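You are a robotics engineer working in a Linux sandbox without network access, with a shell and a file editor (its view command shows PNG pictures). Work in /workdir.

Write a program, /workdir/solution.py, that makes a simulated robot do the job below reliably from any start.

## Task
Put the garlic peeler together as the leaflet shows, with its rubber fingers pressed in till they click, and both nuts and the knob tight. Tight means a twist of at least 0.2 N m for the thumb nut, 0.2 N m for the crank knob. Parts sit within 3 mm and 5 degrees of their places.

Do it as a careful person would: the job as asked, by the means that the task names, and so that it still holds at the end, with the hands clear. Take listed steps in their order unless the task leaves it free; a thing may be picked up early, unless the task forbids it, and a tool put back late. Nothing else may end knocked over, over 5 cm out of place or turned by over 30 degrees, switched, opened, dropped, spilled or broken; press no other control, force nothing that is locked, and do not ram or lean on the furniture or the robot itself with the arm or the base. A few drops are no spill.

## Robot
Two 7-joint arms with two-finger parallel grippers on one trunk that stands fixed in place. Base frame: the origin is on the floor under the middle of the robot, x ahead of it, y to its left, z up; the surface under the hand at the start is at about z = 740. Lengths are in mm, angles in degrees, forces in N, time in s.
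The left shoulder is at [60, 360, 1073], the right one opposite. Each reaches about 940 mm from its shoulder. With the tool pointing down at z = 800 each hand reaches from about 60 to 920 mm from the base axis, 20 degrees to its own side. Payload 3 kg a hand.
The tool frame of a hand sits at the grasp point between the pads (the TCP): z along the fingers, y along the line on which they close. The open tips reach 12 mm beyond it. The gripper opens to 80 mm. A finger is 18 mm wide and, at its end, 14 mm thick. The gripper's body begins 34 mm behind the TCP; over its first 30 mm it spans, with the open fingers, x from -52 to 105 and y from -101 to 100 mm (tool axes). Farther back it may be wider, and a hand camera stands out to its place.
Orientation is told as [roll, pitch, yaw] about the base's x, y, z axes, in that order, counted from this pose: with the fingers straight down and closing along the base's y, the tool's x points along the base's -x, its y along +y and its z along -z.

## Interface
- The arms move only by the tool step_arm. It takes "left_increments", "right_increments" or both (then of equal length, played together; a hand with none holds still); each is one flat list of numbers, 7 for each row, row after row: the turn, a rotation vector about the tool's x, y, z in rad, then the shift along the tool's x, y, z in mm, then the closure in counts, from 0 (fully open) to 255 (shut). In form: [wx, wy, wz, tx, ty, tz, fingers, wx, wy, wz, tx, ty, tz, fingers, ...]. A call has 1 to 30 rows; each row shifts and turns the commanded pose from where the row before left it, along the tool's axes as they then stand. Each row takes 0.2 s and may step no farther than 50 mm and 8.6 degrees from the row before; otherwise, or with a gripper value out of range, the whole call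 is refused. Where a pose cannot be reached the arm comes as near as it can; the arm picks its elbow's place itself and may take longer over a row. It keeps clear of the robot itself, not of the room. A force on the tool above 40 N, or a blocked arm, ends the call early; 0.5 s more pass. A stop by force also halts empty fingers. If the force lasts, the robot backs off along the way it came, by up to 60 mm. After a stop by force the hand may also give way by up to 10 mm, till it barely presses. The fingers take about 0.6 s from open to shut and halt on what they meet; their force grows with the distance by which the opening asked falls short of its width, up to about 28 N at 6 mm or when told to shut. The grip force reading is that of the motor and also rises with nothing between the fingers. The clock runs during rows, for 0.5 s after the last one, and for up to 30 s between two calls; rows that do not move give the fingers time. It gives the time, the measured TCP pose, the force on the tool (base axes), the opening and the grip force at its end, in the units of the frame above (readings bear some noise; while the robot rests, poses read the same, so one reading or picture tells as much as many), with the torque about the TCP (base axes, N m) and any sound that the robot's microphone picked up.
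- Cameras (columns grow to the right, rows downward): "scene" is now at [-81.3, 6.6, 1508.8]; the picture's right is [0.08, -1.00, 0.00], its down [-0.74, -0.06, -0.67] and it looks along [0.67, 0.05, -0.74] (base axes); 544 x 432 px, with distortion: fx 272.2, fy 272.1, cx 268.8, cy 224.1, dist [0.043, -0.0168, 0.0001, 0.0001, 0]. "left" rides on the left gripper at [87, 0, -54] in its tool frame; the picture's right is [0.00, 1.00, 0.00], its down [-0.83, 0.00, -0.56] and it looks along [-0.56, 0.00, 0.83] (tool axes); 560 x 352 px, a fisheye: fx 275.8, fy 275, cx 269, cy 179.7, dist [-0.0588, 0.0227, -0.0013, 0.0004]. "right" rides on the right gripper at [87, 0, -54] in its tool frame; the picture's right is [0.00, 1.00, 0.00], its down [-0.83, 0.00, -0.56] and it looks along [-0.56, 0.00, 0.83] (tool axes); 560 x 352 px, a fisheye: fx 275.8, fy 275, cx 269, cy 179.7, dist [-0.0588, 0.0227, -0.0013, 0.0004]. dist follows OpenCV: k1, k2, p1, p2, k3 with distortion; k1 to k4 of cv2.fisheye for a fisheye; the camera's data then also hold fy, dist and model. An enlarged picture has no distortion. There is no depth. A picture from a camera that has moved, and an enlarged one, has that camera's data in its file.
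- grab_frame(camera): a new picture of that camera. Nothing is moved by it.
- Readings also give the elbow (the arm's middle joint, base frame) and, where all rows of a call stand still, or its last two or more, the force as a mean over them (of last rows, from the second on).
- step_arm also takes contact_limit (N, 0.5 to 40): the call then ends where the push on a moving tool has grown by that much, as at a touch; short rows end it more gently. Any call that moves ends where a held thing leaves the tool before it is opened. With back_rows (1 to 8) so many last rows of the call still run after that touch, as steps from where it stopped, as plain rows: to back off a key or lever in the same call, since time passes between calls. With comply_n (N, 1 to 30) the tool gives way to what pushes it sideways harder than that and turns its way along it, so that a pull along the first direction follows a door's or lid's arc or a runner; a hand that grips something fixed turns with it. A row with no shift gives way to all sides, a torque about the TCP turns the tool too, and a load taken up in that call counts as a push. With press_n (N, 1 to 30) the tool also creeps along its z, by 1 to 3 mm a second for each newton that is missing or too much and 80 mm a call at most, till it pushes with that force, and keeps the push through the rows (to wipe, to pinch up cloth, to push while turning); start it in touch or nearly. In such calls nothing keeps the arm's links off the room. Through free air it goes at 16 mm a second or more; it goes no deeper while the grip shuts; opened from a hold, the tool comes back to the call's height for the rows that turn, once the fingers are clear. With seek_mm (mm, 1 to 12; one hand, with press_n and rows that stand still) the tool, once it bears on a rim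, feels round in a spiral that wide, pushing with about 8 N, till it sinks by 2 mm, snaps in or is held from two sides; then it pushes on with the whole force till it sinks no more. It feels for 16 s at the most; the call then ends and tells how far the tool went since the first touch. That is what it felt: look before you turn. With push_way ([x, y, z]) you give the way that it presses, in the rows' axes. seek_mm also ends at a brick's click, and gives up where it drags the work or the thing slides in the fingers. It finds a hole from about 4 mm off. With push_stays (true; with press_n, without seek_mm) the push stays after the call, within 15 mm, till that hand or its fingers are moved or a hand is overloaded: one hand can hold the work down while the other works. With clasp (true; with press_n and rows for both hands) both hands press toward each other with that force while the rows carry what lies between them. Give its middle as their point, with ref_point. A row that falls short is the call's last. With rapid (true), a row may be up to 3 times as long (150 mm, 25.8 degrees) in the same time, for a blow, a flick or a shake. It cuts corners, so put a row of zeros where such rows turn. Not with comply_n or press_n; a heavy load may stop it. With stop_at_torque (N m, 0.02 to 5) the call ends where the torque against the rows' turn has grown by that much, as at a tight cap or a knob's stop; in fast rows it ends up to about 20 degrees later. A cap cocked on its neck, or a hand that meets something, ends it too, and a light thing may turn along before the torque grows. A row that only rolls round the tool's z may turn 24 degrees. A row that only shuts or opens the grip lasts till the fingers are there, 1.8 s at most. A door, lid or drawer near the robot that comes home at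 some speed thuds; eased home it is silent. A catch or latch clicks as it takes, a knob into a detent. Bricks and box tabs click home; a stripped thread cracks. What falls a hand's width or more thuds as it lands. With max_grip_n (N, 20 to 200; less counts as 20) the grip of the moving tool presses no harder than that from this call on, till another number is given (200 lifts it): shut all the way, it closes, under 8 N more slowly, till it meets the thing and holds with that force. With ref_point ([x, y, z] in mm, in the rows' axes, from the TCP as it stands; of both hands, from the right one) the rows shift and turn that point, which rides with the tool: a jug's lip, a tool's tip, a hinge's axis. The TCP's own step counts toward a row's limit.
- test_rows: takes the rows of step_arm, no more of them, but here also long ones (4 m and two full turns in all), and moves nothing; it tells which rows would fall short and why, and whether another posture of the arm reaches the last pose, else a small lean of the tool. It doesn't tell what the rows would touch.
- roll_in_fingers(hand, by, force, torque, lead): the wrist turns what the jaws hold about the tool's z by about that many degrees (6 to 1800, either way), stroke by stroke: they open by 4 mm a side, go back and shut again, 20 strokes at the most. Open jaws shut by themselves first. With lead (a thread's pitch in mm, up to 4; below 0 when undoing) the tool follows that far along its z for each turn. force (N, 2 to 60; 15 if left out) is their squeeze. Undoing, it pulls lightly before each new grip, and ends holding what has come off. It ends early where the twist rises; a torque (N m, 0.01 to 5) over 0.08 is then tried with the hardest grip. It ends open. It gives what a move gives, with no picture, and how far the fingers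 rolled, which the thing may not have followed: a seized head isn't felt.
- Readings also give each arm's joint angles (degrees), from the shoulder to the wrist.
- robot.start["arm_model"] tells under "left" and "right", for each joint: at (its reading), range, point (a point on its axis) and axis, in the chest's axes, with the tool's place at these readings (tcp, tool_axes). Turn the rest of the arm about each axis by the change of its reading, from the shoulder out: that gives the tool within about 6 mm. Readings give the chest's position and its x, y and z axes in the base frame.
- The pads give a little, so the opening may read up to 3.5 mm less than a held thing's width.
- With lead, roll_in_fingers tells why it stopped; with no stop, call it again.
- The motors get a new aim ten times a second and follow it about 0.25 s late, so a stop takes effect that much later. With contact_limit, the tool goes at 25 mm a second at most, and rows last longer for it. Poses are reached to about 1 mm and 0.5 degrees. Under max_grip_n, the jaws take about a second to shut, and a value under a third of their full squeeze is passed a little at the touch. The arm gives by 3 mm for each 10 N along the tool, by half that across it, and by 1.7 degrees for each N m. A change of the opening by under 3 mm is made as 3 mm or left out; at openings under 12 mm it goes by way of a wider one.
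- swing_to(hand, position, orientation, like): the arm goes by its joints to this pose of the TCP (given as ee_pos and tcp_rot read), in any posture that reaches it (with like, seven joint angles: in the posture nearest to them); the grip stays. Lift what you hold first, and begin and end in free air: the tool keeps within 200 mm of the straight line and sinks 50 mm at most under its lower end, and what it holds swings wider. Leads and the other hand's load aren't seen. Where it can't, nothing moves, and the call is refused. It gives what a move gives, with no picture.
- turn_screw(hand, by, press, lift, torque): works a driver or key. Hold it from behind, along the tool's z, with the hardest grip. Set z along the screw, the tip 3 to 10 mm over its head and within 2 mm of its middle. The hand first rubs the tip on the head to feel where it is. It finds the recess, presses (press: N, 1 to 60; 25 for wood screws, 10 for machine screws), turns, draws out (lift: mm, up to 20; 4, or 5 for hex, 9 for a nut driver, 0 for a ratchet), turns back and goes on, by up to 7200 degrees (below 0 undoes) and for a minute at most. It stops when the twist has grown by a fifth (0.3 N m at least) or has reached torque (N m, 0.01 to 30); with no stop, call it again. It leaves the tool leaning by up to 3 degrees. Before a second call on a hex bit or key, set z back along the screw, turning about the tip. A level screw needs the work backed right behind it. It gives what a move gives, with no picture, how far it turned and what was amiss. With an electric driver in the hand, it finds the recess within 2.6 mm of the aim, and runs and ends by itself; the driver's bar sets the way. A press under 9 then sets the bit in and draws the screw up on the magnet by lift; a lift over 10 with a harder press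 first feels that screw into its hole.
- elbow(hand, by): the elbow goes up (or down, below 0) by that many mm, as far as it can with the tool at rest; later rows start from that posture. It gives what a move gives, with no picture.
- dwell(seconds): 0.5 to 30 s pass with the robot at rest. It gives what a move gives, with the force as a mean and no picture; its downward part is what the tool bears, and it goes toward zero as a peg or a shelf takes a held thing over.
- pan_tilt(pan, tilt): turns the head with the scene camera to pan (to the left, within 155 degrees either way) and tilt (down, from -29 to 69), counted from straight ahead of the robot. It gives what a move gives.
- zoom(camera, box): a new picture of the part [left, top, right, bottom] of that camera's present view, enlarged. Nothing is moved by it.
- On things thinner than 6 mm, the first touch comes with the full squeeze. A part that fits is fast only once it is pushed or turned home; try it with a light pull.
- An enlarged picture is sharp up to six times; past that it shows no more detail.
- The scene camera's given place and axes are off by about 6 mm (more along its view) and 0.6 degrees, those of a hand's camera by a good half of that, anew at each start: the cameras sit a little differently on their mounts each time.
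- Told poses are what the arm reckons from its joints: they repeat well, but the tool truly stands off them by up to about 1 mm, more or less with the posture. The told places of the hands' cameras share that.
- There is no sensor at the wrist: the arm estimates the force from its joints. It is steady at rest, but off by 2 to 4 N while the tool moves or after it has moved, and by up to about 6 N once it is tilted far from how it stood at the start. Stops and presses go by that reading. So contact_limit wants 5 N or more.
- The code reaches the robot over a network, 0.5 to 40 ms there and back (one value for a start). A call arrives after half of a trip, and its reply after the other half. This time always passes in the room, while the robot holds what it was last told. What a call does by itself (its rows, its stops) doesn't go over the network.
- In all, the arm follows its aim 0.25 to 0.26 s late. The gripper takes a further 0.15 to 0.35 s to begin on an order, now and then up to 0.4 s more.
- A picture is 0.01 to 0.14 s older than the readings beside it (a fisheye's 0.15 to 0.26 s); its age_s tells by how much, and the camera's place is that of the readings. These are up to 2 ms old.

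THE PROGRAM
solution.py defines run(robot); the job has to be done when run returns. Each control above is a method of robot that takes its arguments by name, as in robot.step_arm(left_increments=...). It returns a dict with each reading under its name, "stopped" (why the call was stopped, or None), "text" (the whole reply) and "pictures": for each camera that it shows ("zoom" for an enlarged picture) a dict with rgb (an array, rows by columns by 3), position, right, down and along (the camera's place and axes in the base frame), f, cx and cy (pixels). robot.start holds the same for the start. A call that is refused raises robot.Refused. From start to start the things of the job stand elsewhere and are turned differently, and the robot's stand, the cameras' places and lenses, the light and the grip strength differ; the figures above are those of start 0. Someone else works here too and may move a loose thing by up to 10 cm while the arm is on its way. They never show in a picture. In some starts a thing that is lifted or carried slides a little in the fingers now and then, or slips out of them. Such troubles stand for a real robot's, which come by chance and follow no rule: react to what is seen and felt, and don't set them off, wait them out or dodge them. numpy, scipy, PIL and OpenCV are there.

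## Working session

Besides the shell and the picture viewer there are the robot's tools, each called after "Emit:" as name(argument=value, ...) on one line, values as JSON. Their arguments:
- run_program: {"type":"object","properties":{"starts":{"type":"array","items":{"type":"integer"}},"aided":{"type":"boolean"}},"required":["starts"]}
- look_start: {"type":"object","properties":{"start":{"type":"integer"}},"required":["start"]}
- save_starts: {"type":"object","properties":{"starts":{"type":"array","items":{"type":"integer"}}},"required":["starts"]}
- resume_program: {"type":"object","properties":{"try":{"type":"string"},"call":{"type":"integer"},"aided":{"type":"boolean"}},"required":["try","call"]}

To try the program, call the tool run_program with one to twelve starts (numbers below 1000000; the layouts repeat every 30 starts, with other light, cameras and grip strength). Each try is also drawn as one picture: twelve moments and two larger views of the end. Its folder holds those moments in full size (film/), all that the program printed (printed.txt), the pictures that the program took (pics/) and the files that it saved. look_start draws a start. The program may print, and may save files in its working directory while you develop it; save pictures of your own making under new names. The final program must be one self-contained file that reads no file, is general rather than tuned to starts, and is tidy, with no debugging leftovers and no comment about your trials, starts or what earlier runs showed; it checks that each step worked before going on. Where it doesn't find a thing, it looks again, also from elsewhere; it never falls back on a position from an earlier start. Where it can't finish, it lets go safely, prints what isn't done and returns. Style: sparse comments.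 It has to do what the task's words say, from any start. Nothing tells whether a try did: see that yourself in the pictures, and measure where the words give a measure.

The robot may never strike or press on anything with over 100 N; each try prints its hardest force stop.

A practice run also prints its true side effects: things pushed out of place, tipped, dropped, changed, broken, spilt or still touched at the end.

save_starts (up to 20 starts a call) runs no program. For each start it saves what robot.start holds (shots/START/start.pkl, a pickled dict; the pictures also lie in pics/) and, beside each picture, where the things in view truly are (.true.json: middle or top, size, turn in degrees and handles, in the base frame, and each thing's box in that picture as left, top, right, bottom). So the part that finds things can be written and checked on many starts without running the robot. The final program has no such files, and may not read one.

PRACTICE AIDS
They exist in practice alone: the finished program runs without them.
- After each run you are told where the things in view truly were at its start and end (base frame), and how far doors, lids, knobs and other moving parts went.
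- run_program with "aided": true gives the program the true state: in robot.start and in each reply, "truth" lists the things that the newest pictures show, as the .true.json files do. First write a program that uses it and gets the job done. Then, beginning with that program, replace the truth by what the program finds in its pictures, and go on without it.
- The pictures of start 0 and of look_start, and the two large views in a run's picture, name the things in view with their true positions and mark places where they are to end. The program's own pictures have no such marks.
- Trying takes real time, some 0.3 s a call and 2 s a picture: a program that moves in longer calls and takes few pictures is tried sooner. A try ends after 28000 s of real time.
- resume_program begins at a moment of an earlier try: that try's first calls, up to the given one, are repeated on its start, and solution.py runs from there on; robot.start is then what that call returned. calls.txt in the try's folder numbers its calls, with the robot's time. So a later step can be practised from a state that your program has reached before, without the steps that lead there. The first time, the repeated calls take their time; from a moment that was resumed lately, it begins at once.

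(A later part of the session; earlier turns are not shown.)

View /workdir/v/a.png

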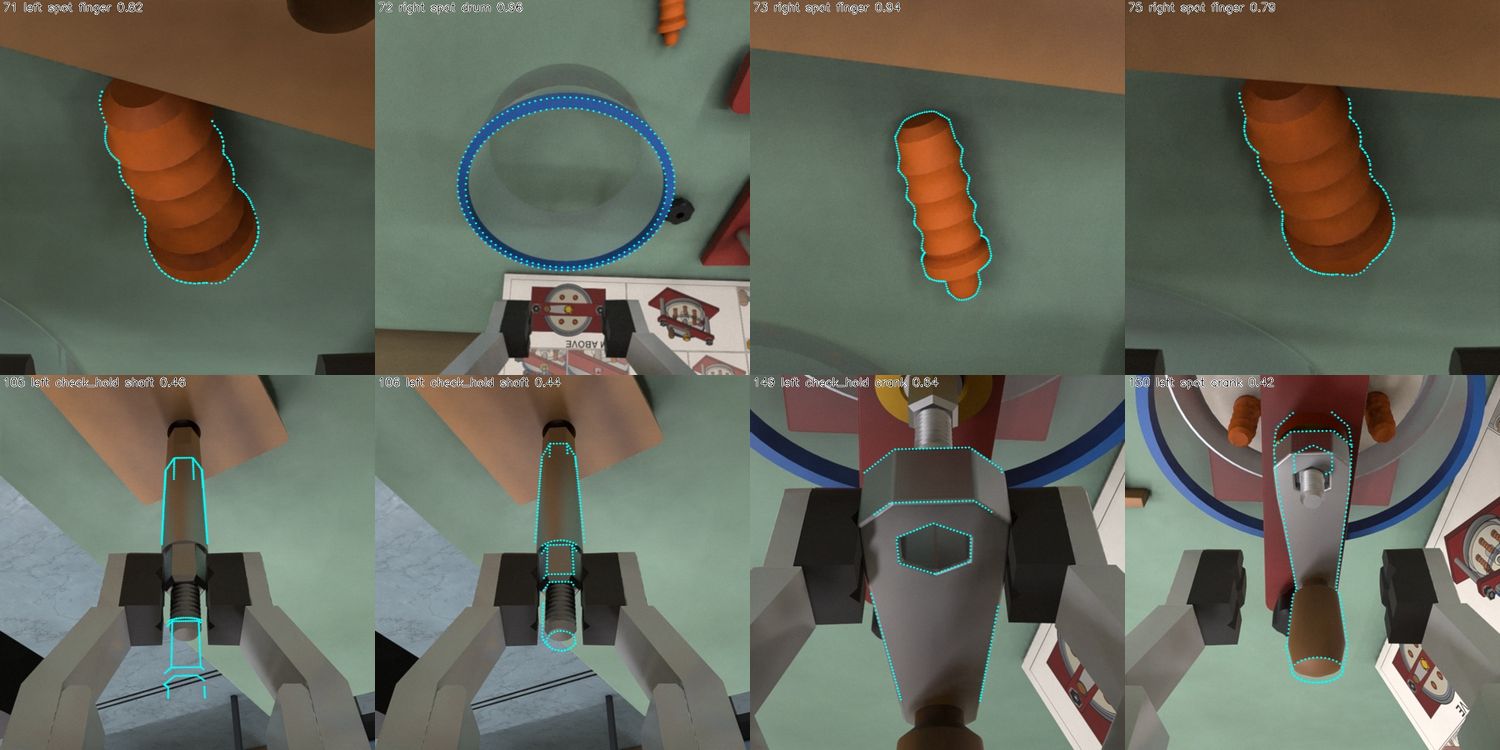

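```bash
cd /workdir; ls; wc -l src/*.py; cat src/a_shapes.py
```

```text
dev
mont.py
pics
runs
shots
solution.py
src
start0
v
  269 src/a_shapes.py
  214 src/b_vision.py
  172 src/c_survey.py
  304 src/d_arm.py
  132 src/e_plan.py
  271 src/f_job.py
  263 src/g_steps.py
 1625 total
"""Puts the garlic peeler together in the order of its leaflet.

Lengths are in mm and angles in degrees; poses are 4 x 4 matrices in the base frame.
"""
from collections import namedtuple
from itertools import product

import cv2
import numpy as np
from scipy.optimize import least_squares
from scipy.spatial import ConvexHull

TABLE = 740.0
UP = np.array([0.0, 0.0, 1.0])
inv = np.linalg.inv
norm = np.linalg.norm


class Trouble(Exception):
    """A step did not work out."""


class Lost(Trouble):
    """A thing is not where it was."""

    def __init__(self, thing, what):
        super().__init__(f'the {thing.kind} {what}')
        self.thing = thing


# ---------------------------------------------------------------- geometry

def shift(x=0.0, y=0.0, z=0.0):
    T = np.eye(4)
    T[:3, 3] = x, y, z
    return T


def spin(vector):
    T = np.eye(4)
    T[:3, :3] = cv2.Rodrigues(np.radians(np.array(vector, float)))[0]
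    return T


def rotation_vector(T):
    return cv2.Rodrigues(T[:3, :3].copy())[0].ravel()


def turn(axis, angle):
    return spin(np.eye(3)['xyz'.index(axis)] * angle)


def flat(x, y, z, yaw=0.0):
    return shift(x, y, z) @ turn('z', yaw)


def apply(T, points):
    return np.asarray(points, float) @ T[:3, :3].T + T[:3, 3]


def bearing(v):
    return np.degrees(np.arctan2(v[1], v[0]))


def wrap(angle, period=360.0):
    return (angle + period / 2) % period - period / 2


def lean(T):
    return np.degrees(np.arccos(np.clip(T[2, 2], -1, 1)))


def angle_between(A, B):
    return np.degrees(norm(rotation_vector(inv(A) @ B)))


def ring(r, z, x=0.0, y=0.0):
    a = np.linspace(0, 2 * np.pi, 12 * int(np.clip(2 + r / 5, 2, 8)), endpoint=False)
    return np.column_stack([x + r * np.cos(a), y + r * np.sin(a), np.full(len(a), z)])


def rosette(outer, inner, z):
    a = np.radians(np.arange(0, 360, 5))
    r = inner + (outer - inner) * (1 + np.cos(6 * a)) / 2
    return np.column_stack([r * np.cos(a), r * np.sin(a), np.full(len(a), z)])


def star(profile):
    """A six-lobed body as three convex solids, one for each pair of lobes."""
    outlines = [rosette(*row) for row in profile]
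    pair = np.r_[-3:4, 33:40]
    return [np.vstack([outline[pair + k] for outline in outlines]) for k in (0, 12, 24)]


def hexagon(across, z):
    a = np.radians(60 * np.arange(6))
    r = across / np.sqrt(3)
    return np.column_stack([r * np.cos(a), r * np.sin(a), np.full(6, z)])


def oblong(hx, hy, z, cut=0.01):
    corner = [(hx, hy - cut), (hx - cut, hy), (cut - hx, hy), (-hx, hy - cut)]
    return np.array([(s * x, s * y, z) for s in (1, -1) for x, y in corner])


def ridges(across, low, high):
    return list(np.stack([hexagon(across, low), hexagon(across, high)], 1))


def stack(*outlines):
    return [np.vstack(pair) for pair in zip(outlines, outlines[1:])]


def lathe(profile, x=0.0):
    return stack(*[ring(r, z, x) for r, z in profile])


def sides(outline):
    return np.stack([outline, np.roll(outline, -1, 0)], 1)


class Shape:
    """What a camera sees of a thing: convex solids for its outline, and sharp edges."""

    def __init__(self, solids=(), edges=(), period=0):
        self.solids = list(solids)
        self.edges = np.concatenate([sides(e) if len(e) > 2 else [e] for e in edges] + [np.zeros((0, 2, 3))])
        self.points = np.vstack(self.solids + list(edges))
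        self.centre = (self.points.min(0) + self.points.max(0)) / 2
        self.radius = norm(self.points - self.centre, axis=1).max()
        self.period = period
        self.faces = [ConvexHull(solid).equations for solid in self.solids if np.ptp(solid[:, 2]) > 0]

    def hides(self, points, eye):
        rays = (eye - points) / norm(eye - points, axis=1)[:, None]
        hidden = np.zeros(len(points), bool)
        for faces in self.faces:
            toward = rays @ faces[:, :3].T + 1e-12
            t = -(points @ faces[:, :3].T + faces[:, 3] + 0.05) / toward
            hidden |= np.where(toward < 0, t, 0).max(1).clip(0) < np.where(toward > 0, t, np.inf).min(1)
        return hidden


# ---------------------------------------------------------------- the parts

POST = 98.0
HANDLE = 65.6
SHAFT_HOLE = 62.0
ROTOR_HOLES = [41.0 * np.array([np.cos(a), np.sin(a)]) for a in np.radians(60 * np.arange(6))]
BLOCK_HOLES = [(x, y) for x in (-70, -30, 10) for y in (-22, 22)]
STUD = [(4, 104), (4, 114.5), (3, 116)]
CRANK_SIDE = [(-12.5, 6.7), (-6.6, 12.6), (6.6, 12.6), (68.2, 8.6), (76, 3.1)]
CRANK_PLATE = np.array([(x, y, 11.8) for x, y in CRANK_SIDE] + [(x, -y, 11.8) for x, y in CRANK_SIDE[::-1]])
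LOBED = star([(14.5, 12.5, 5.8), (14.5, 12.5, 14.7), (13, 11.2, 16)]) + lathe([(13, 4.4), (12.5, 14.7), (11.2, 16)])
RIBS = [(r, z + dz) for z in (14, 20, 26, 32) for r, dz in ((6.1, -2), (7.05, 0), (6.1, 2))]

SHAPES = {
    'base': Shape(sum((lathe([(8, 60), (8, 92), (4, 92)] + STUD, x) for x in (-POST, POST)), []),
                  [oblong(115, 65, 14)] + [ring(r, z, x) for x in (-POST, POST)
                                           for r, z in ((8, 92), (3, 116))], 180),
    'boss': Shape([], [ring(14, 22), ring(11, 25), ring(3.25, 42)]),
    'stud': Shape(lathe(STUD), [ring(3, 116)]),
    'bearing': Shape([], [ring(10.35, 10)]),
    'pan': Shape([], [ring(77, 22), ring(75.8, 22), ring(14.3, 2.5)]),
    'rotor': Shape([], [ring(61, 10), ring(13.9, 34.6), hexagon(12.6, 34.6)]
                   + [ring(4.22, 10, *h) for h in ROTOR_HOLES], 60),
    'finger': Shape(lathe([(2.8, 0), (4, 2), (4, 8), (7.9, 8), (7.9, 11), (6.1, 11)] + RIBS
                          + [(5.8, 38), (3.8, 40)])),
    'shaft': Shape(stack(hexagon(12, 2), hexagon(12, 14)) + lathe([(7, 14), (7, 64)])
                   + stack(hexagon(11, 64), hexagon(11, 74.3), hexagon(8.6, 75.5))
                   + lathe([(4, 75.5), (4, 86.2), (3, 87.5)]),
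                   [ring(7, 64), hexagon(11, 64), hexagon(11, 74.3), hexagon(8.6, 75.5), ring(3, 87.5)]
                   + ridges(11, 64, 74.3) + ridges(12, 2, 14), 60),
    'drum': Shape([], [ring(69.5, 72.5), ring(64.8, 72.5)]),
    'bar': Shape([], [oblong(113.3, 18.7, 10, 3), ring(10.35, 10)]
                 + [ring(4.22, 10, x) for x in (-POST, POST)], 180),
    'nut': Shape(LOBED, [rosette(13, 11.2, 16), rosette(4.3, 3.75, 16)], 60),
    'bush': Shape(lathe([(9.3, 0.5), (10, 1.5), (10, 10), (14, 10), (14, 18)]), [ring(14, 18), ring(8.27, 18)]),
    'crank': Shape(lathe([(9.8, 18.2), (11.3, 38.2), (9, 46.4)], HANDLE) + stack(CRANK_PLATE - 11.5 * UP, CRANK_PLATE),
                   [hexagon(12.6, 12), ring(9, 46.4, HANDLE)] + [CRANK_PLATE[[k - 1, k]] for k in (-1, 0, 1)], 360),
    'knob': Shape(LOBED + lathe([(10.3, 16), (10.3, 17.4), (9.1, 18.5)]), [rosette(13, 11.2, 16), ring(9.1, 18.5)], 60),
    'block': Shape([], [oblong(90, 40, 20, 2.5)] + [ring(4.4, 20, *h) for h in BLOCK_HOLES], 360),
}


def box(hx, hy, low, high, x=0.0):
    return x, hx, hy, 0.0, 0.0, low, high


def rod(r, low, high, x=0.0, bore=0.0):
    return x, 0.0, 0.0, bore, r, low, high


BODIES = {
    'base': [box(115, 65, 0, 14), rod(14, 14, 25), rod(5, 25, 42)]
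            + [rod(r, low, high, x) for x in (-POST, POST) for r, low, high in ((8, 14, 92), (4, 92, 116))],
    'pan': [rod(70, 0, 2.5), rod(74, 2.5, 11, bore=68), rod(77, 11, 22, bore=71)],
    'rotor': [rod(61, 0, 10), rod(14, 10, 35)],
    'finger': [rod(4, 0, 8), rod(7.5, 8, 40)],
    'shaft': [rod(7, 0, 75), rod(4, 75, 88)],
    'drum': [rod(69.5, 0, 72.5, bore=64.8)],
    'bar': [box(113.5, 19, 0, 10)],
    'rails': [box(5, 28, 0, 18, x) for x in (-56, 56)],
    'nut': [rod(14, 0, 16)],
    'bush': [rod(10, 0, 10), rod(14, 10, 18)],
    'crank': [box(44, 12.6, 0, 12, 32), rod(11.5, 12, 48, HANDLE)],
    'knob': [rod(14, 0, 19)],
    'block': [box(90, 40, 0, 20)],
    'leaflet': [box(20, 240, 0, 305, 20)],
}


class Thing:
    """A part or an obstacle where it was last seen."""

    def __init__(self, kind, pose):
        self.kind = kind
        self.shape = SHAPES.get(kind)
        self.body = np.array(BODIES[kind], float)
        self.fitted = self.seen = False
        self.riders = []
        self.solids = []
        cloud = []
        for x, hx, hy, bore, r, low, high in self.body:
            outlines = [ring(r, z, x) if r else oblong(hx, hy, z) + (x, 0, 0) for z in (low, high)]
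            self.solids += [] if bore else stack(*outlines)
            cloud += [a + t * (b - a) for a, b in sides(outlines[0]) for t in np.arange(0, 1, 8 / norm(b - a))]
            cloud += list(outlines[1])
        self.cloud = np.array(cloud)
        self.radius = norm(self.cloud, axis=1).max()
        self.pose = self.origin = pose

    @property
    def pose(self):
        return self._pose

    @pose.setter
    def pose(self, T):
        cloud = apply(T, self.cloud)
        self._pose, self.bounds = T, np.array([cloud.min(0) - 1, cloud.max(0) + 1])

    @property
    def place(self):
        return self.pose[:3, 3]

    def move(self, pose):
        for rider in self.riders:
            rider.move(pose @ inv(self.pose) @ rider.pose)
        self.pose = pose

    def distance(self, points):
        px, py, pz = apply(inv(self.pose), points).T[..., None]
        x, hx, hy, bore, r, low, high = self.body.T
        across = np.maximum(corner_distance(np.abs(px - x) - hx, np.abs(py) - hy) - r, bore - np.hypot(px - x, py))
        return corner_distance(across, np.maximum(low - pz, pz - high)).min(1)


def corner_distance(a, b):
    return np.hypot(np.maximum(a, 0), np.maximum(b, 0)) + np.minimum(np.maximum(a, b), 0)


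LYING = shift(z=20) @ turn('y', -92.2)


def resting(kind, x, y, yaw):
    """The pose of a thing as it lies on the table."""
    if kind == 'finger':
        return flat(x, y, TABLE + 7.4, yaw) @ inv(LYING)
    return flat(x, y, TABLE, yaw)
```

```bash
cd /workdir; cat src/b_vision.py
```

```text
# ---------------------------------------------------------------- seeing

def hull_depth(hull, uv):
    """How far pixels lie inside a convex outline."""
    d = np.roll(hull, -1, 0) - hull
    d = d / np.maximum(norm(d, axis=1), 1e-9)[:, None]
    gap = uv[:, None] - hull
    return (d[:, 0] * gap[..., 1] - d[:, 1] * gap[..., 0]).min(1)


def camera_pose(picture):
    T = shift(*picture['position'])
    T[:3, :3] = np.column_stack([picture[k] for k in ('right', 'down', 'along')])
    return T


class Camera:
    def __init__(self, name):
        self.name = name
        self.mount = np.eye(4)


class View:
    """One undistorted picture. `blind` solids hide all they cover, `screens` what lies behind and below."""

    def __init__(self, picture, camera, blind=(), screens=()):
        self.rgb = np.asarray(picture['rgb'])
        self.camera = camera
        self.told = camera_pose(picture)
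        self.f = picture['f']
        self.centre = np.array([picture['cx'], picture['cy']])
        self.image = cv2.GaussianBlur(self.rgb.astype(np.float32), (0, 0), 1.0)
        self.blind = [self.cover(solid) for solid in blind]
        self.screens = [self.cover(solid) for solid in screens]
        self.screens = [cover for cover in self.screens if self.shows(cover[0])]

    @property
    def pose(self):
        return self.told @ self.camera.mount

    def project(self, points, pose=None):
        v = apply(inv(self.pose if pose is None else pose), points)
        return self.f * v[..., :2] / np.maximum(v[..., 2:], 1.0) + self.centre

    def scale(self, point):
        return self.f / max(apply(inv(self.pose), point)[2], 20.0)

    def inside(self, uv, margin=2):
        h, w = self.rgb.shape[:2]
        return ((uv >= margin) & (uv <= (w - 1 - margin, h - 1 - margin))).all(-1)

    def hull(self, points):
        uv = self.project(points)
        k = cv2.convexHull(uv.astype(np.float32), returnPoints=False)[:, 0]
        return points[k], uv[k]

    def shows(self, hull):
        return (hull.max(0) > 0).all() and (hull.min(0) < self.rgb.shape[1::-1]).all()

    def cover(self, solid):
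        depth = apply(inv(self.pose), solid)[:, 2]
        if depth.max() < 20:
            return np.full((3, 2), -99.0), 0.0, 0.0, 0.0
        return self.hull(solid)[1], -0.8 * self.scale(solid.mean(0)), depth.min(), solid[:, 2].max()

    def unhidden(self, points, uv):
        keep = self.inside(uv, 4)
        depth = apply(inv(self.pose), points)[:, 2]
        for hull, margin, _, _ in self.blind:
            keep &= hull_depth(hull, uv) < margin
        for hull, margin, near, top in self.screens:
            behind = keep & (depth > near) & (points[:, 2] < top - 2)
            keep[behind] = hull_depth(hull, uv[behind]) < margin
        return keep

    def outline(self, shape, T, count):
        """Points along the edges that should show, with their pixels and normals."""
        hulls = [self.hull(apply(T, s)) for s in shape.solids]
        lines = np.concatenate([apply(T, shape.edges)] + [sides(h) for h, _ in hulls])
        ends = self.project(lines)
        way = ends[:, 1] - ends[:, 0]
        length = norm(way, axis=1) + 1e-9
        total = np.cumsum(length)
        at = np.linspace(0, total[-1], 6 * count, endpoint=False)
        k = np.searchsorted(total, at, side='right')
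        part = ((at - total[k] + length[k]) / length[k])[:, None]
        points = lines[k, 0] + part * (lines[k, 1] - lines[k, 0])
        uv = self.project(points)
        keep = self.unhidden(points, uv)
        test = keep & (k < len(shape.edges))
        keep[test] = ~shape.hides(apply(inv(T), points[test]), apply(inv(T), self.pose[:3, 3]))
        for _, hull in hulls:
            test = keep & (k >= len(shape.edges))
            keep[test] = hull_depth(hull, uv[test]) < 0.05
        keep = np.flatnonzero(keep)
        keep = keep[::max(1, len(keep) // count)]
        normal = way[k, ::-1] * (1, -1) / length[k, None]
        return points[keep], uv[keep], normal[keep]

    def edge_offsets(self, uv, normal, reach):
        """Distance to the best edge along each normal, and whether there is one."""
        s = np.arange(-reach - 1.5, reach + 1.6, 0.5)
        profile = 0.0
        for side in (-2, 0, 2):
            q = (uv + side * normal[:, ::-1] * (1, -1))[:, None] + s[:, None] * normal[:, None]
            profile = profile + cv2.remap(self.image, q.astype(np.float32), None, cv2.INTER_CUBIC,
                                          borderMode=cv2.BORDER_REPLICATE) / 3
        g = norm(profile[:, 4:] - profile[:, :-4], axis=2)
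        s = s[3:-3]
        peak = (g[:, 1:-1] >= g[:, :-2]) & (g[:, 1:-1] >= g[:, 2:])
        k = np.argmax(peak * np.sqrt(g[:, 1:-1]) * np.exp(-0.5 * (s / reach) ** 2), 1)
        i = np.arange(len(k))
        a, b, c = g[i, k], g[i, k + 1], g[i, k + 2]
        fine = np.clip(0.25 * (a - c) / np.minimum(a - 2 * b + c, -1e-6), -0.5, 0.5)
        return s[k] + fine, peak[i, k] & (b > 2.0 + 0.02 * profile.mean((1, 2)))

    def edge_field(self, blur):
        """Edge direction as a doubled angle, weighted by how clear the edge is."""
        image = np.log(cv2.GaussianBlur(self.image, (0, 0), max(0.5, blur / 2)) + 20)
        gx, gy = cv2.Sobel(image, -1, 1, 0), cv2.Sobel(image, -1, 0, 1)
        xx, yy, xy = (cv2.GaussianBlur((u * v).sum(2), (0, 0), max(0.5, blur * 0.7))
                      for u, v in ((gx, gx), (gy, gy), (gx, gy)))
        power = xx + yy + 8 * np.median(xx + yy)
        return np.pad(np.dstack([(xx - yy) / power, 2 * xy / power]), ((1, 1), (1, 1), (0, 0)))


def nudge(frame, x):
    return frame @ shift(*x[:3]) @ spin(x[3:]) @ inv(frame)


def search(view, shape, T, frame, span, sweep):
    """Best match within +-span along the frame's x and y and +-sweep about its z."""
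    scale = view.scale(apply(T, shape.centre))
    step = max(0.6, shape.radius / 55, span / 22, 1.2 / scale)
    field = view.edge_field(step * scale * 0.6)
    grid = step * np.arange(-np.ceil(span / step), np.ceil(span / step) + 1)
    grid = np.stack(np.meshgrid(grid, grid), -1).reshape(-1, 2)
    arm = norm(apply(inv(frame) @ T, shape.points)[:, :2], axis=1).max()
    best = (-np.inf, T)
    for a in np.linspace(-sweep, sweep, 2 * int(np.radians(sweep) * arm / (1.6 * step)) + 1):
        a = a if sweep * arm > 92 * step else 0.0
        U = nudge(frame, [0, 0, 0, 0, 0, a]) @ T
        points, uv, n = view.outline(shape, U, 110)
        if len(uv) < 20:
            continue
        J = np.stack([view.project(points + frame[:3, i]) - uv for i in (0, 1)])
        q = (uv + np.tensordot(grid, J, 1) + 1.5).astype(int)
        e = field[q[..., 1].clip(0, len(field) - 1), q[..., 0].clip(0, field.shape[1] - 1)]
        score = (e[..., 0] * (n[:, 0] ** 2 - n[:, 1] ** 2) + 2 * e[..., 1] * n[:, 0] * n[:, 1]).mean(1)
        k = np.argmax(score)
        if score[k] > best[0]:
            best = (score[k], nudge(frame, [*grid[k], 0, 0, 0, 0]) @ U)
    return best[1], step


def refine(views, shape, T, frame, slack, reach):
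    """Fits the pose to the edges; slack is the freedom along and about the frame's axes."""
    x = np.zeros(6)
    prior = np.diag(1 / np.square(slack))
    share = 0.0
    for fraction in (1, 1, 0.6, 0.35, 0.2, 0, 0):
        rows, gaps, shown = [], [], 0
        U = nudge(frame, x) @ T
        for view in views:
            points, uv, n = view.outline(shape, U, 260)
            if len(uv) < 20:
                continue
            scale = view.scale(points.mean(0))
            within = max(2.0, 0.25 * scale, fraction * reach * scale)
            gap, ok = view.edge_offsets(uv, n, within)
            J = [((view.project(apply(nudge(frame, d), points)) - uv) * n).sum(1) / 0.01
                 for d in 0.01 * np.eye(6)]
            rows.append(np.transpose(J)[ok] / (0.3 * within))
            gaps.append(gap[ok] / (0.3 * within))
            shown += len(uv)
        if not shown:
            return T, 0.0
        J, gap, dx = np.vstack(rows), np.concatenate(gaps), np.zeros(6)
        for _ in range(6):
            weighted = J.T / (1 + np.square(gap - J @ dx)) * 0.1
            dx = np.linalg.solve(weighted @ J + prior, weighted @ gap - prior @ x)
        x += dx
        share = np.sum(np.abs(gap - J @ dx) < 1.6) / shown
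    return nudge(frame, x) @ T, share


def locate(view, shape, T, span, sweep, slack, frame=None):
    """Pose near T and the share of the thing's edges that were found there."""
    frame = shift(*apply(T, shape.centre)) if frame is None else frame
    U, step = search(view, shape, T, frame, span, sweep)
    return refine([view], shape, U, frame, slack, 2 * step)


def calibrate(camera, sightings, known=None):
    """Finds the mount's error from poses seen: of one resting thing, or of things with known poses."""
    seen = [(view, shape.points[::4], view.project(apply(T, shape.points[::4])),
             view.scale(T[:3, 3])) for view, shape, T in sightings]
    first = sightings[0][2]
    spread = (4, 4, 6, 0.5, 0.5, 0.5, 30, 30, 0.4, 10)

    def pose(x):
        return flat(first[0, 3] + x[6], first[1, 3] + x[7], TABLE + x[8], bearing(first[:, 0]) + x[9])

    def misfit(x):
        mount = shift(*x[:3]) @ spin(x[3:6])
        gaps = [((view.project(apply(T, points), view.told @ mount) - uv) / scale).ravel() * 8 / np.sqrt(len(uv))
                for (view, points, uv, scale), T in zip(seen, known or [pose(x)] * len(seen))]
        return np.concatenate(gaps + [x / spread])

    found = least_squares(misfit, np.zeros(10))
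    camera.mount = shift(*found.x[:3]) @ spin(found.x[3:6])
    return norm(found.fun[:-10]) / np.sqrt(len(seen)) / 8, pose(found.x)
```

```bash
cd /workdir; cat src/c_survey.py src/d_arm.py
```

```text
# ---------------------------------------------------------------- finding things on the table

TABLE_TOP = (3.0, 3.0, 0.3, 0.01, 0.01, 10.0)
# colours, the height at which they show, and the patch they make: half length, half width, radius, bore
PATCHES = {
    'base': (('red',), 8, 115, 70, 0, 0),
    'bar': (('red',), 17, 113, 23, 0, 0),
    'block': (('wood',), 12, 90, 45, 0, 0),
    'rotor': (('white',), 8, 0, 0, 62, 0),
    'pan': (('grey',), 22, 0, 0, 77, 0),
    'drum': (('blue',), 70, 0, 0, 70, 63),
    'finger': (('orange',), 7, 12, 0, 7.5, 0),
    'knob': (('yellow',), 10, 0, 0, 15, 0),
    'bush': (('brass',), 11, 0, 0, 15, 0),
    'nut': (('black',), 8, 0, 0, 14, 0),
    'crank': (('wood',), 30, 0, 0, 12, 0),
}


def tones(image):
    """Logarithmic brightness, redness and blueness."""
    r, g, b = np.moveaxis(np.log(image + 4), -1, 0)
    return np.stack([g, r - g, b - g], -1)


def table_tone(views):
    seen = np.vstack([tones(view.image[::6, ::6]).reshape(-1, 3) for view in views])
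    green = -seen[:, 1] - seen[:, 2]
    green[(seen[:, 1] > 0) | (seen[:, 2] > 0.06)] = -1
    return np.median(seen[green >= min(0.2, np.percentile(green, 90))], 0)


def colour_masks(image, table):
    light, red, blue = np.moveaxis(tones(image) - table, -1, 0)
    plain = (red > 0.11) & (red < 0.33) & (blue > -0.08) & (blue < 0.3)
    golden = (red > 0.15) & (red < 0.56) & (blue < -0.55)
    return {
        'table': (np.abs(red) < 0.1) & (np.abs(blue) < 0.1) & (light > -0.55),
        'white': plain & (light > 0.12),
        'grey': plain & (light <= 0.12) & (light > -0.72),
        'black': (light <= -0.72) & (red > 0.05) & (red < 0.33) & (blue > -0.05),
        'red': (red > 0.8) & (blue > -0.2),
        'orange': (red > 0.63) & (blue < -0.3),
        'wood': (red > 0.36) & (red <= 0.63) & (blue < -0.14) & (blue > -0.45),
        'yellow': golden & (light > -0.15),
        'brass': golden & (light <= 0.05),
        'blue': (red < -0.2) & (blue > 0.35),
    }


class Chart:
    """The colours of several views, laid out on the table as seen from above."""
    STEP, FAR, LEFT, SIZE = 2.0, 1060.0, 800.0, (800, 470)

    def __init__(self, views):
        self.views = views
        tone = table_tone(views)
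        self.masks = [colour_masks(view.image, tone) for view in views]
        for view, masks in zip(views, self.masks):
            for cover in view.blind:
                self.blank(masks, cover[0], masks, 12)
        self.bare = self.level(['table'], 0) > 0.5
        wide = cv2.findNonZero(cv2.morphologyEx(self.bare.astype(np.uint8), cv2.MORPH_OPEN, np.ones((21, 21))))
        self.table = np.zeros(self.SIZE[::-1], np.uint8)
        if wide is not None:
            cv2.fillConvexPoly(self.table, cv2.convexHull(wide), 1)

    @staticmethod
    def blank(masks, hull, colours, margin):
        area = np.zeros(masks['table'].shape, np.uint8)
        corners = hull.round().clip(-3000, 3000).astype(np.int32)
        cv2.fillConvexPoly(area, corners, 1)
        cv2.polylines(area, [corners], True, 1, int(2 * margin + 1))
        for colour in colours:
            masks[colour] &= area == 0

    def points(self, cells, height):
        cells = np.asarray(cells, float)
        return np.stack(np.broadcast_arrays(self.FAR - self.STEP * cells[..., 1],
                                            self.LEFT - self.STEP * cells[..., 0], TABLE + height), -1)

    def on_table(self, points):
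        cells = ((self.FAR, self.LEFT) - points[:, :2]) / self.STEP
        return self.table[tuple(cells.clip(0, np.subtract(self.table.shape, 1)).astype(int).T)].all()

    def level(self, colours, height):
        origin, across, down = self.points([(0, 0), (1, 0), (0, 1)], height)
        out = np.zeros(self.SIZE[::-1], np.float32)
        for view, masks in zip(self.views, self.masks):
            K = np.array([[view.f, 0, view.centre[0]], [0, view.f, view.centre[1]], [0, 0, 1]])
            H = K @ view.pose[:3, :3].T @ np.column_stack([across - origin, down - origin, origin - view.pose[:3, 3]])
            mask = cv2.blur(np.any([masks[c] for c in colours], 0).astype(np.float32), (3, 3))
            out = np.maximum(out, cv2.warpPerspective(mask, H, self.SIZE, flags=cv2.WARP_INVERSE_MAP | 1))
        return out

    def erase(self, thing, spare=()):
        margin = 14 if thing.kind == 'leaflet' else 3
        for view, masks in zip(self.views, self.masks):
            for solid in thing.solids if thing.kind in ('base', 'leaflet') else [thing.cloud]:
                hull, _, near, _ = view.cover(apply(thing.pose, solid))
                if near > 20 and view.shows(hull):
                    self.blank(masks, hull, set(masks) - set(spare), margin * view.scale(thing.place))

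    def leaflet(self):
        """The leaflet stands on the long near edge of the biggest white patch at the back."""
        white = cv2.morphologyEx(self.level(['white', 'grey'], 1), cv2.MORPH_OPEN, np.ones((2, 2)))
        white = cv2.morphologyEx(white * cv2.dilate(self.level(['white'], 1), np.ones((9, 9))), cv2.MORPH_CLOSE,
                                 np.ones((5, 5)))
        white = cv2.morphologyEx(white, cv2.MORPH_OPEN, np.ones((13, 13)))
        patches = cv2.findContours((white > 0.5).astype(np.uint8), cv2.RETR_EXTERNAL, cv2.CHAIN_APPROX_SIMPLE)[0]
        for patch in sorted(patches, key=cv2.contourArea, reverse=True):
            corners = self.points(cv2.approxPolyDP(cv2.convexHull(patch), 4, True)[:, 0], 0)
            edges = [(a, b) for a, b in sides(corners) if abs(b[1] - a[1]) > 200]
            if edges and corners[:, 0].min() > 500:
                a, b = min(edges, key=lambda edge: edge[0][0] + edge[1][0])
                return Thing('leaflet', flat(*(a + b) / 2, wrap(bearing(b - a) + 90, 180)) @ turn('y', 28))
        return None

    def peak(self, kind):
        """Where the colours fill the kind's patch best, and how well."""
        colours, height, hx, hy, r, bore = PATCHES[kind]
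        mask = self.level(colours, height)
        half = int((np.hypot(hx, hy) + r + 12) / self.STEP)
        x, y = -self.STEP * np.mgrid[-half:half + 1, -half:half + 1]
        best = (0.0, np.zeros(3), 0.0)
        for yaw in np.arange(0, 180 if hx else 1, 6):
            c, s = np.cos(np.radians(yaw)), np.sin(np.radians(yaw))
            d = corner_distance(np.abs(c * x + s * y) - hx, np.abs(c * y - s * x) - hy) - r
            d = np.maximum(d, bore - np.hypot(x, y)) if bore else d
            patch, band = d <= 0, (d > 3) & (d < 10)
            score = cv2.filter2D(mask, -1, patch / patch.sum() - 0.7 * band / band.sum(), borderType=0)
            _, top, _, cell = cv2.minMaxLoc(score * cv2.erode(self.table, np.ones((7, 7))))
            best = max(best, (top, self.points(cell, 0), yaw), key=lambda b: b[0])
        return best

    def clearest(self, point):
        def off_centre(view):
            size = np.array(view.rgb.shape[1::-1])
            uv = view.project(point[None])
            return np.abs(uv / size - 0.5).max() + 1 - view.unhidden(point[None], uv)[0]
        return min(self.views, key=off_centre)

    def find(self, kind):
        """The best likeness of this kind that is not yet accounted for."""
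        fill, (x, y, _), yaw = self.peak(kind)
        if fill < (0.2 if kind == 'finger' else 0.4):
            return None
        shape, fits = SHAPES[kind], []
        sweep = {60: 30, 360: 180}.get(shape.period, 7) if PATCHES[kind][2] == 0 else 7
        for a in (0, 180) if kind in ('finger', 'block') else (0,):
            T = resting(kind, x, y, yaw + a) @ shift(-HANDLE * (kind == 'crank'), 0, 12 * (kind == 'bar'))
            view = self.clearest(np.array([x, y, TABLE + 10]))
            fits.append(locate(view, shape, T, 9, sweep, TABLE_TOP, shift(x, y, TABLE)))
        thing = Thing(kind, max(fits, key=lambda fit: fit[1])[0])
        self.account(thing)
        return thing

    def account(self, thing):
        small = ['orange', 'yellow', 'brass'] if thing.radius > 50 and not thing.fitted else []
        for part in [thing] + belongings(thing):
            self.erase(part, small + ['black'] * (thing.kind == 'drum'))


def belongings(thing):
    """What stands with a thing as it is laid out."""
    if thing.kind == 'block':
        return [Thing('shaft', thing.pose @ flat(SHAFT_HOLE, 0, 5.3))]
    if thing.kind == 'bar' and not thing.fitted:
        return [Thing('rails', thing.pose @ shift(z=-12))]
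    return []


# ---------------------------------------------------------------- moving

def facing(yaw, pitch=0.0, roll=0.0):
    return turn('z', yaw) @ turn('y', pitch) @ turn('x', roll) @ np.diag([-1.0, 1.0, -1.0, 1.0])


def crust(low, high, step):
    axes = [np.linspace(a, b, int((b - a) / step) + 2) for a, b in zip(low, high)]
    grid = np.stack(np.meshgrid(*axes), -1).reshape(-1, 3)
    return grid[((grid == low) | (grid == high)).any(1)]


PALM = np.vstack([crust((-22, -101, -64), (22, 101, -34), 7), crust((-32, -101, -100), (32, 101, -64), 9),
                  crust((-53, -19, -88), (-22, 19, -42), 7), crust((22, -24, -90), (105, 24, -34), 7),
                  crust((-50, -95, -160), (50, 95, -100), 14), crust((-60, -60, -300), (60, 60, -160), 25)])
PALM_IN_VIEW = oblong(200, 100, 50) + (0, 137, 0)
JAW = np.vstack([crust((-9, 0, -8), (9, 14, 12), 4), crust((-10.5, 0, -34), (10.5, 24, -12), 5)])


def jaws(opening):
    return [(JAW + (0, opening / 2, 0)) * (1, side, 1) for side in (1, -1)]


class Cell:
    """The robot and what is known of the table before it."""

    def __init__(self, robot):
        self.robot = robot
        self.reading = robot.start
        self.things = []
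        self.shunned = []
        self.snapped = False
        self.luck = np.random.default_rng(0)
        self.scene = Camera('scene')
        self.arms = [Arm(self, 'left'), Arm(self, 'right')]

    def call(self, control, **arguments):
        self.reading = getattr(self.robot, control)(**arguments)
        self.snapped |= 'snap' in self.reading['text'].partition('heard:')[2]
        return self.reading

    def zoom(self, camera, low, high):
        reply = self.robot.zoom(camera=camera.name, box=[float(v) for v in (*low, *high)])
        return reply['pictures']['zoom']

    def all(self, kind):
        return [thing for thing in self.things if thing.kind == kind]

    def gap(self, points, ignore=()):
        """The distance from the points to the nearest thing, up to 30."""
        gap = 30.0
        low, high = points.min(0), points.max(0)
        for thing in self.things:
            first, last = thing.bounds + [[-max(gap, 0)], [max(gap, 0)]]
            if thing not in ignore and (low < last).all() and (high > first).all():
                near = points[((points > first) & (points < last)).all(1)]
                gap = min(gap, thing.distance(near).min()) if len(near) else gap
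        return gap

    def clearance(self, tool, opening, ignore=()):
        palm, tips = apply(tool, PALM), apply(tool, np.vstack(jaws(opening)))
        if tips[:, 2].min() < TABLE + 0.5:
            return -1.0
        return min(self.gap(palm, ignore) - 2, palm[:, 2].min() - TABLE, self.gap(tips, ignore))


class Arm:
    def __init__(self, cell, side):
        self.cell, self.side = cell, side
        self.sign = 1 if side == 'left' else -1
        start = cell.robot.start
        model = start['arm_model'][side]
        self.lens = start['pictures'][side]
        self.camera = Camera(side)
        self.eyes = [inv(self.pose) @ camera_pose(self.lens)]
        self.zero, self.limits, self.axes = (np.array(model[k], float) for k in ('at', 'range', 'axis'))
        self.pivots = np.array(model['point']) + start['chest position']
        self.home = self.aim = self.pose
        self.counts = 0
        self.load = self.hold = None
        self.girth = 0.0
        self.parked = False

    def read(self, name):
        return self.cell.reading[f'{self.side}_{name}']

    @property
    def pose(self):
        roll, pitch, yaw = self.read('tcp_rot')
        return shift(*self.read('ee_pos')) @ facing(yaw, pitch, roll)

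    @property
    def width(self):
        return self.read('grip_width')

    @property
    def other(self):
        return self.cell.arms[self.side == 'left']

    @property
    def eye(self):
        return np.mean(self.eyes, 0)

    def coordinates(self, T):
        """Radius and azimuth from the shoulder, height, tilt, and the wrist's twist from mid-range."""
        x, y, _ = T[:3, 3] - self.pivots[0]
        axis = np.cross(T[:3, 2], UP)
        tilt = axis / max(norm(axis), 1e-9) * (180 - lean(T))
        azimuth = bearing((x, y))
        twist = wrap(bearing(-(spin(-tilt) @ T)[:3, 0]) - azimuth + 45 * self.sign)
        return np.array([np.hypot(x, y), azimuth, T[2, 3], tilt[0], tilt[1], twist])

    def from_coordinates(self, c):
        x, y, _ = self.pivots[0] + turn('z', c[1])[:3, 0] * c[0]
        return shift(x, y, c[2]) @ spin([c[3], c[4], 0]) @ facing(c[5] + c[1] - 45 * self.sign)

    def chain(self, q):
        """The tool's pose, the joints' axes and points on them."""
        links = np.array([spin(vector) for vector in self.axes * (q - self.zero)[:, None]])
        links[:, :3, 3] = self.pivots - np.einsum('kij,kj->ki', links[:, :3, :3], self.pivots)
        for k in range(1, 7):
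            links[k] = links[k - 1] @ links[k]
        axes, pivots = np.einsum('kij,nkj->nki', links[:, :3, :3], np.array([self.axes, self.pivots]))
        return links[6] @ self.home, axes, pivots + links[:, :3, 3]

    def strain(self, goal):
        """How near its limits the arm is in a pose: 0 at ease, infinite out of reach."""
        radius, azimuth, _, _, _, twist = self.coordinates(goal)
        if abs(twist) > 155 or norm(apply(goal, (0, 0, -207)) - self.pivots[0]) > 815:
            return np.inf
        q = np.array([-self.sign * azimuth, (radius - 520) / 6, 0, 200 - radius / 6, 0, 55, self.sign * twist - 45])
        weights = np.array([1, 1, 0.1, 1, 1, 1, 1])
        for _ in range(16):
            T, axes, pivots = self.chain(q)
            error = np.concatenate([goal[:3, 3] - T[:3, 3], 200 * rotation_vector(goal @ inv(T))])
            if norm(error) < 1:
                room = np.abs(self.limits.T - q).min(0) - (0, 0, 0, 30, 0, 0, 0) * np.array(q[3] < 90)
                return np.sum(np.square(np.maximum(0, 1 - room / 35))) + 0.2 * (twist / 150) ** 2
            J = np.vstack([np.cross(axes, T[:3, 3] - pivots).T, 200 * axes.T])
            step = np.degrees(weights * (J.T @ np.linalg.solve(J * weights @ J.T + 30 * np.eye(6), error)))
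            q = np.clip(q + step / max(1, np.abs(step).max() / 25), self.limits[:, 0] + 5, self.limits[:, 1] - 5)
        return np.inf

    def play(self, poses, rest=0, **options):
        """Runs through the poses; tells whether it got to the end."""
        self.parked = False
        poses = list(poses)
        poses += [poses[-1] if poses else self.aim] * rest
        for k in range(0, len(poses), 30):
            rows = []
            for T in poses[k:k + 30]:
                step, self.aim = inv(self.aim) @ T, T
                rows += [*rotation_vector(step), *step[:3, 3], self.counts]
            reply = self.cell.call('step_arm', **{self.side + '_increments': [float(v) for v in rows]}, **options)
            if reply['stopped']:
                self.aim = self.pose
            self.check_load()
            if reply['stopped']:
                return False
        return True

    def check_load(self):
        if self.load:
            self.load.pose = self.pose @ self.hold
            if self.width < 0.3 * self.girth - 1.5 or 'left the tool' in (self.cell.reading['stopped'] or ''):
                thing, self.load = self.load, None
                raise Lost(thing, 'slipped out of the fingers')

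    def arc(self, start, goal, stride):
        a, b = self.coordinates(start), self.coordinates(goal)
        d = b - a
        length = np.hypot(norm(d[[0, 2]]), np.radians(d[1]) * max(a[0], b[0]))
        count = int(max(length / stride, np.hypot(norm(d[3:5]), d[1] + d[5]) / 7.5)) + 1
        return [self.from_coordinates(a + d * (k + 1) / count) for k in range(count)]

    def slide(self, way, stride=20.0, rest=2, **options):
        count = int(norm(way) / stride) + 1
        return self.play([shift(*np.multiply(way, (k + 1) / count)) @ self.aim for k in range(count)], rest, **options)

    def glide(self, goal, stride=20.0, rest=3, **options):
        self.aim = self.pose
        return self.play(self.arc(self.aim, goal, stride), rest, **options)

    def withdraw(self, distance):
        self.slide(-self.pose[:3, 2] * 30, 8, 0)
        self.slide(-self.pose[:3, 2] * (distance - 30), 40, 0)

    def press(self, force):
        if self.slide((0, 0, -6 - force / 2), 1.5, contact_limit=force):
            self.slide(self.pose[:3, 3] - self.aim[:3, 3])

    def twist(self):
        """Turns what lies between the jaws clockwise, until it is firm or the jaws slip; returns the torque."""
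        start, counts, torque = self.pose, self.counts, 0.0
        self.shut()
        for _ in range(7):
            self.play([self.aim @ turn('z', a) for a in (5, 10)], 2)
            torque = max(torque, self.read('moment')[2])
            if torque > 0.38:
                break
        self.counts = counts
        self.play([], 1)
        self.glide(start)
        return torque

    def trim(self, goal, point=(0, 0, 0)):
        """Works off what the joints' friction leaves of the way to the goal."""
        for limit in (0.35, 0.5, 0.7):
            error = apply(goal, point) - apply(self.pose, point)
            if norm(error[:2]) < limit and abs(error[2]) < 1.2:
                return
            self.slide(error * 0.8)

    def room(self, tool):
        ignore = [self.load] if self.load else []
        gap = self.cell.clearance(tool, self.width, ignore)
        if self.load:
            points = apply(tool @ self.hold, self.load.cloud)
            gap = min(gap, self.cell.gap(points, ignore), points[:, 2].min() - TABLE)
        return gap

    def travel(self, goal):
        """Goes to the goal by the lowest way that is clear."""
        if abs(self.read('joint angles')[2]) > 35:
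            self.cell.call('elbow', hand=self.side, by=400)
        start = self.aim = self.pose
        routes, detours = [[goal]], []
        for height in np.arange(min(start[2, 3], goal[2, 3]) + 10, 1130, 25):
            a, b = (shift(z=max(0, height - T[2, 3])) @ T for T in (start, goal))
            routes.append([a, b, goal])
            detours.append([a, shift(x=-100) @ a, shift(x=-100) @ b, b, goal])
        for route in routes[:12] + detours[4:]:
            legs = list(zip([start] + route, route))
            checked = legs if len(legs) == 1 else legs[1:-1]
            need = min(14, 0.7 * self.room(checked[0][0]), 0.7 * self.room(checked[-1][1]))
            if (need > 6 or len(legs) == 1) and all(self.room(T) > max(need, 3)
                                                    for a, b in checked for T in self.arc(a, b, 20)):
                break
        else:
            raise Trouble(f'the {self.side} arm has no clear way')
        path = []
        for a, b in legs:
            if norm(a - b) > 0.01:
                path += self.arc(a, b, 36 if self.load else 46) + [b]
        if not self.play(path, 3):
            raise Trouble(f'the {self.side} arm was stopped on its way: {self.cell.reading["stopped"]}')
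        for attempt in range(3):
            if norm(self.pose[:3, 3] - goal[:3, 3]) < 3 and angle_between(self.pose, goal) < 1.5:
                return
            self.glide(goal)
        raise Trouble(f'the {self.side} arm falls short')

    def park(self):
        if not self.parked:
            self.travel(shift(250, 700 * self.sign, 1100) @ facing(30 * self.sign))
            self.parked = True

    def open(self, opening, wait=True):
        self.load = None
        self.counts = int(round(255 * (1 - max(opening, 14) / 80)))
        if wait:
            self.play([], 1)

    def shut(self):
        self.counts = 255
        self.play([], 1)
        self.play([], 2)
        self.girth = self.width

    def view(self, picture, tool, subject):
        blind = [apply(tool, jaw) for jaw in jaws(self.width)] + [apply(tool @ self.eye, PALM_IN_VIEW)]
        if self.load and self.load is not subject:
            blind += [apply(tool @ self.hold, solid) for solid in self.load.solids]
        if not self.other.parked:
            blind += [apply(self.other.pose, jaw) for jaw in jaws(self.other.width)]
        screens = [apply(thing.pose, solid) for thing in self.cell.things for solid in thing.solids
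                   if thing not in (subject, self.load) and thing.kind != 'leaflet' and subject is not self.load]
        return View(picture, self.camera, blind, screens)

    def preview(self, tool, subject):
        right, down, along, position = (tool @ self.eye)[:3].T
        picture = dict(rgb=np.zeros((70, 130, 3)), position=position, right=right, down=down, along=along,
                       f=44.0, cx=65.0, cy=35.0)
        return self.view(picture, tool, subject)

    def look(self, points, margin, subject):
        """An enlarged picture of the points."""
        lens = self.lens
        v = apply(inv(self.pose @ self.eye), points)
        r = np.maximum(norm(v[:, :2], axis=1), 1e-6)
        theta = np.minimum(np.arctan2(r, v[:, 2]), 1.3)
        bent = theta * np.polyval([*lens['dist'][::-1], 1], theta ** 2)
        uv = (lens['cx'], lens['cy']) + lens['f'] * v[:, :2] * (bent / r)[:, None]
        size = np.array(lens['rgb'].shape[1::-1])
        uv = np.clip(uv, (50, 0), size - (50, 0))
        half = max(47, np.ptp(uv, axis=0).max() / 2 + margin * lens['f'] / norm(v, axis=1).mean())
        half = np.minimum(half, size / 2 - (50, 0))
        middle = np.clip((uv.min(0) + uv.max(0)) / 2, half, size - half)
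        picture = self.cell.zoom(self.camera, middle - half, middle + half)
        self.eyes.append(inv(self.pose) @ camera_pose(picture))
        tool = camera_pose(picture) @ inv(self.eye)
        return self.view(picture, tool, subject), tool
```

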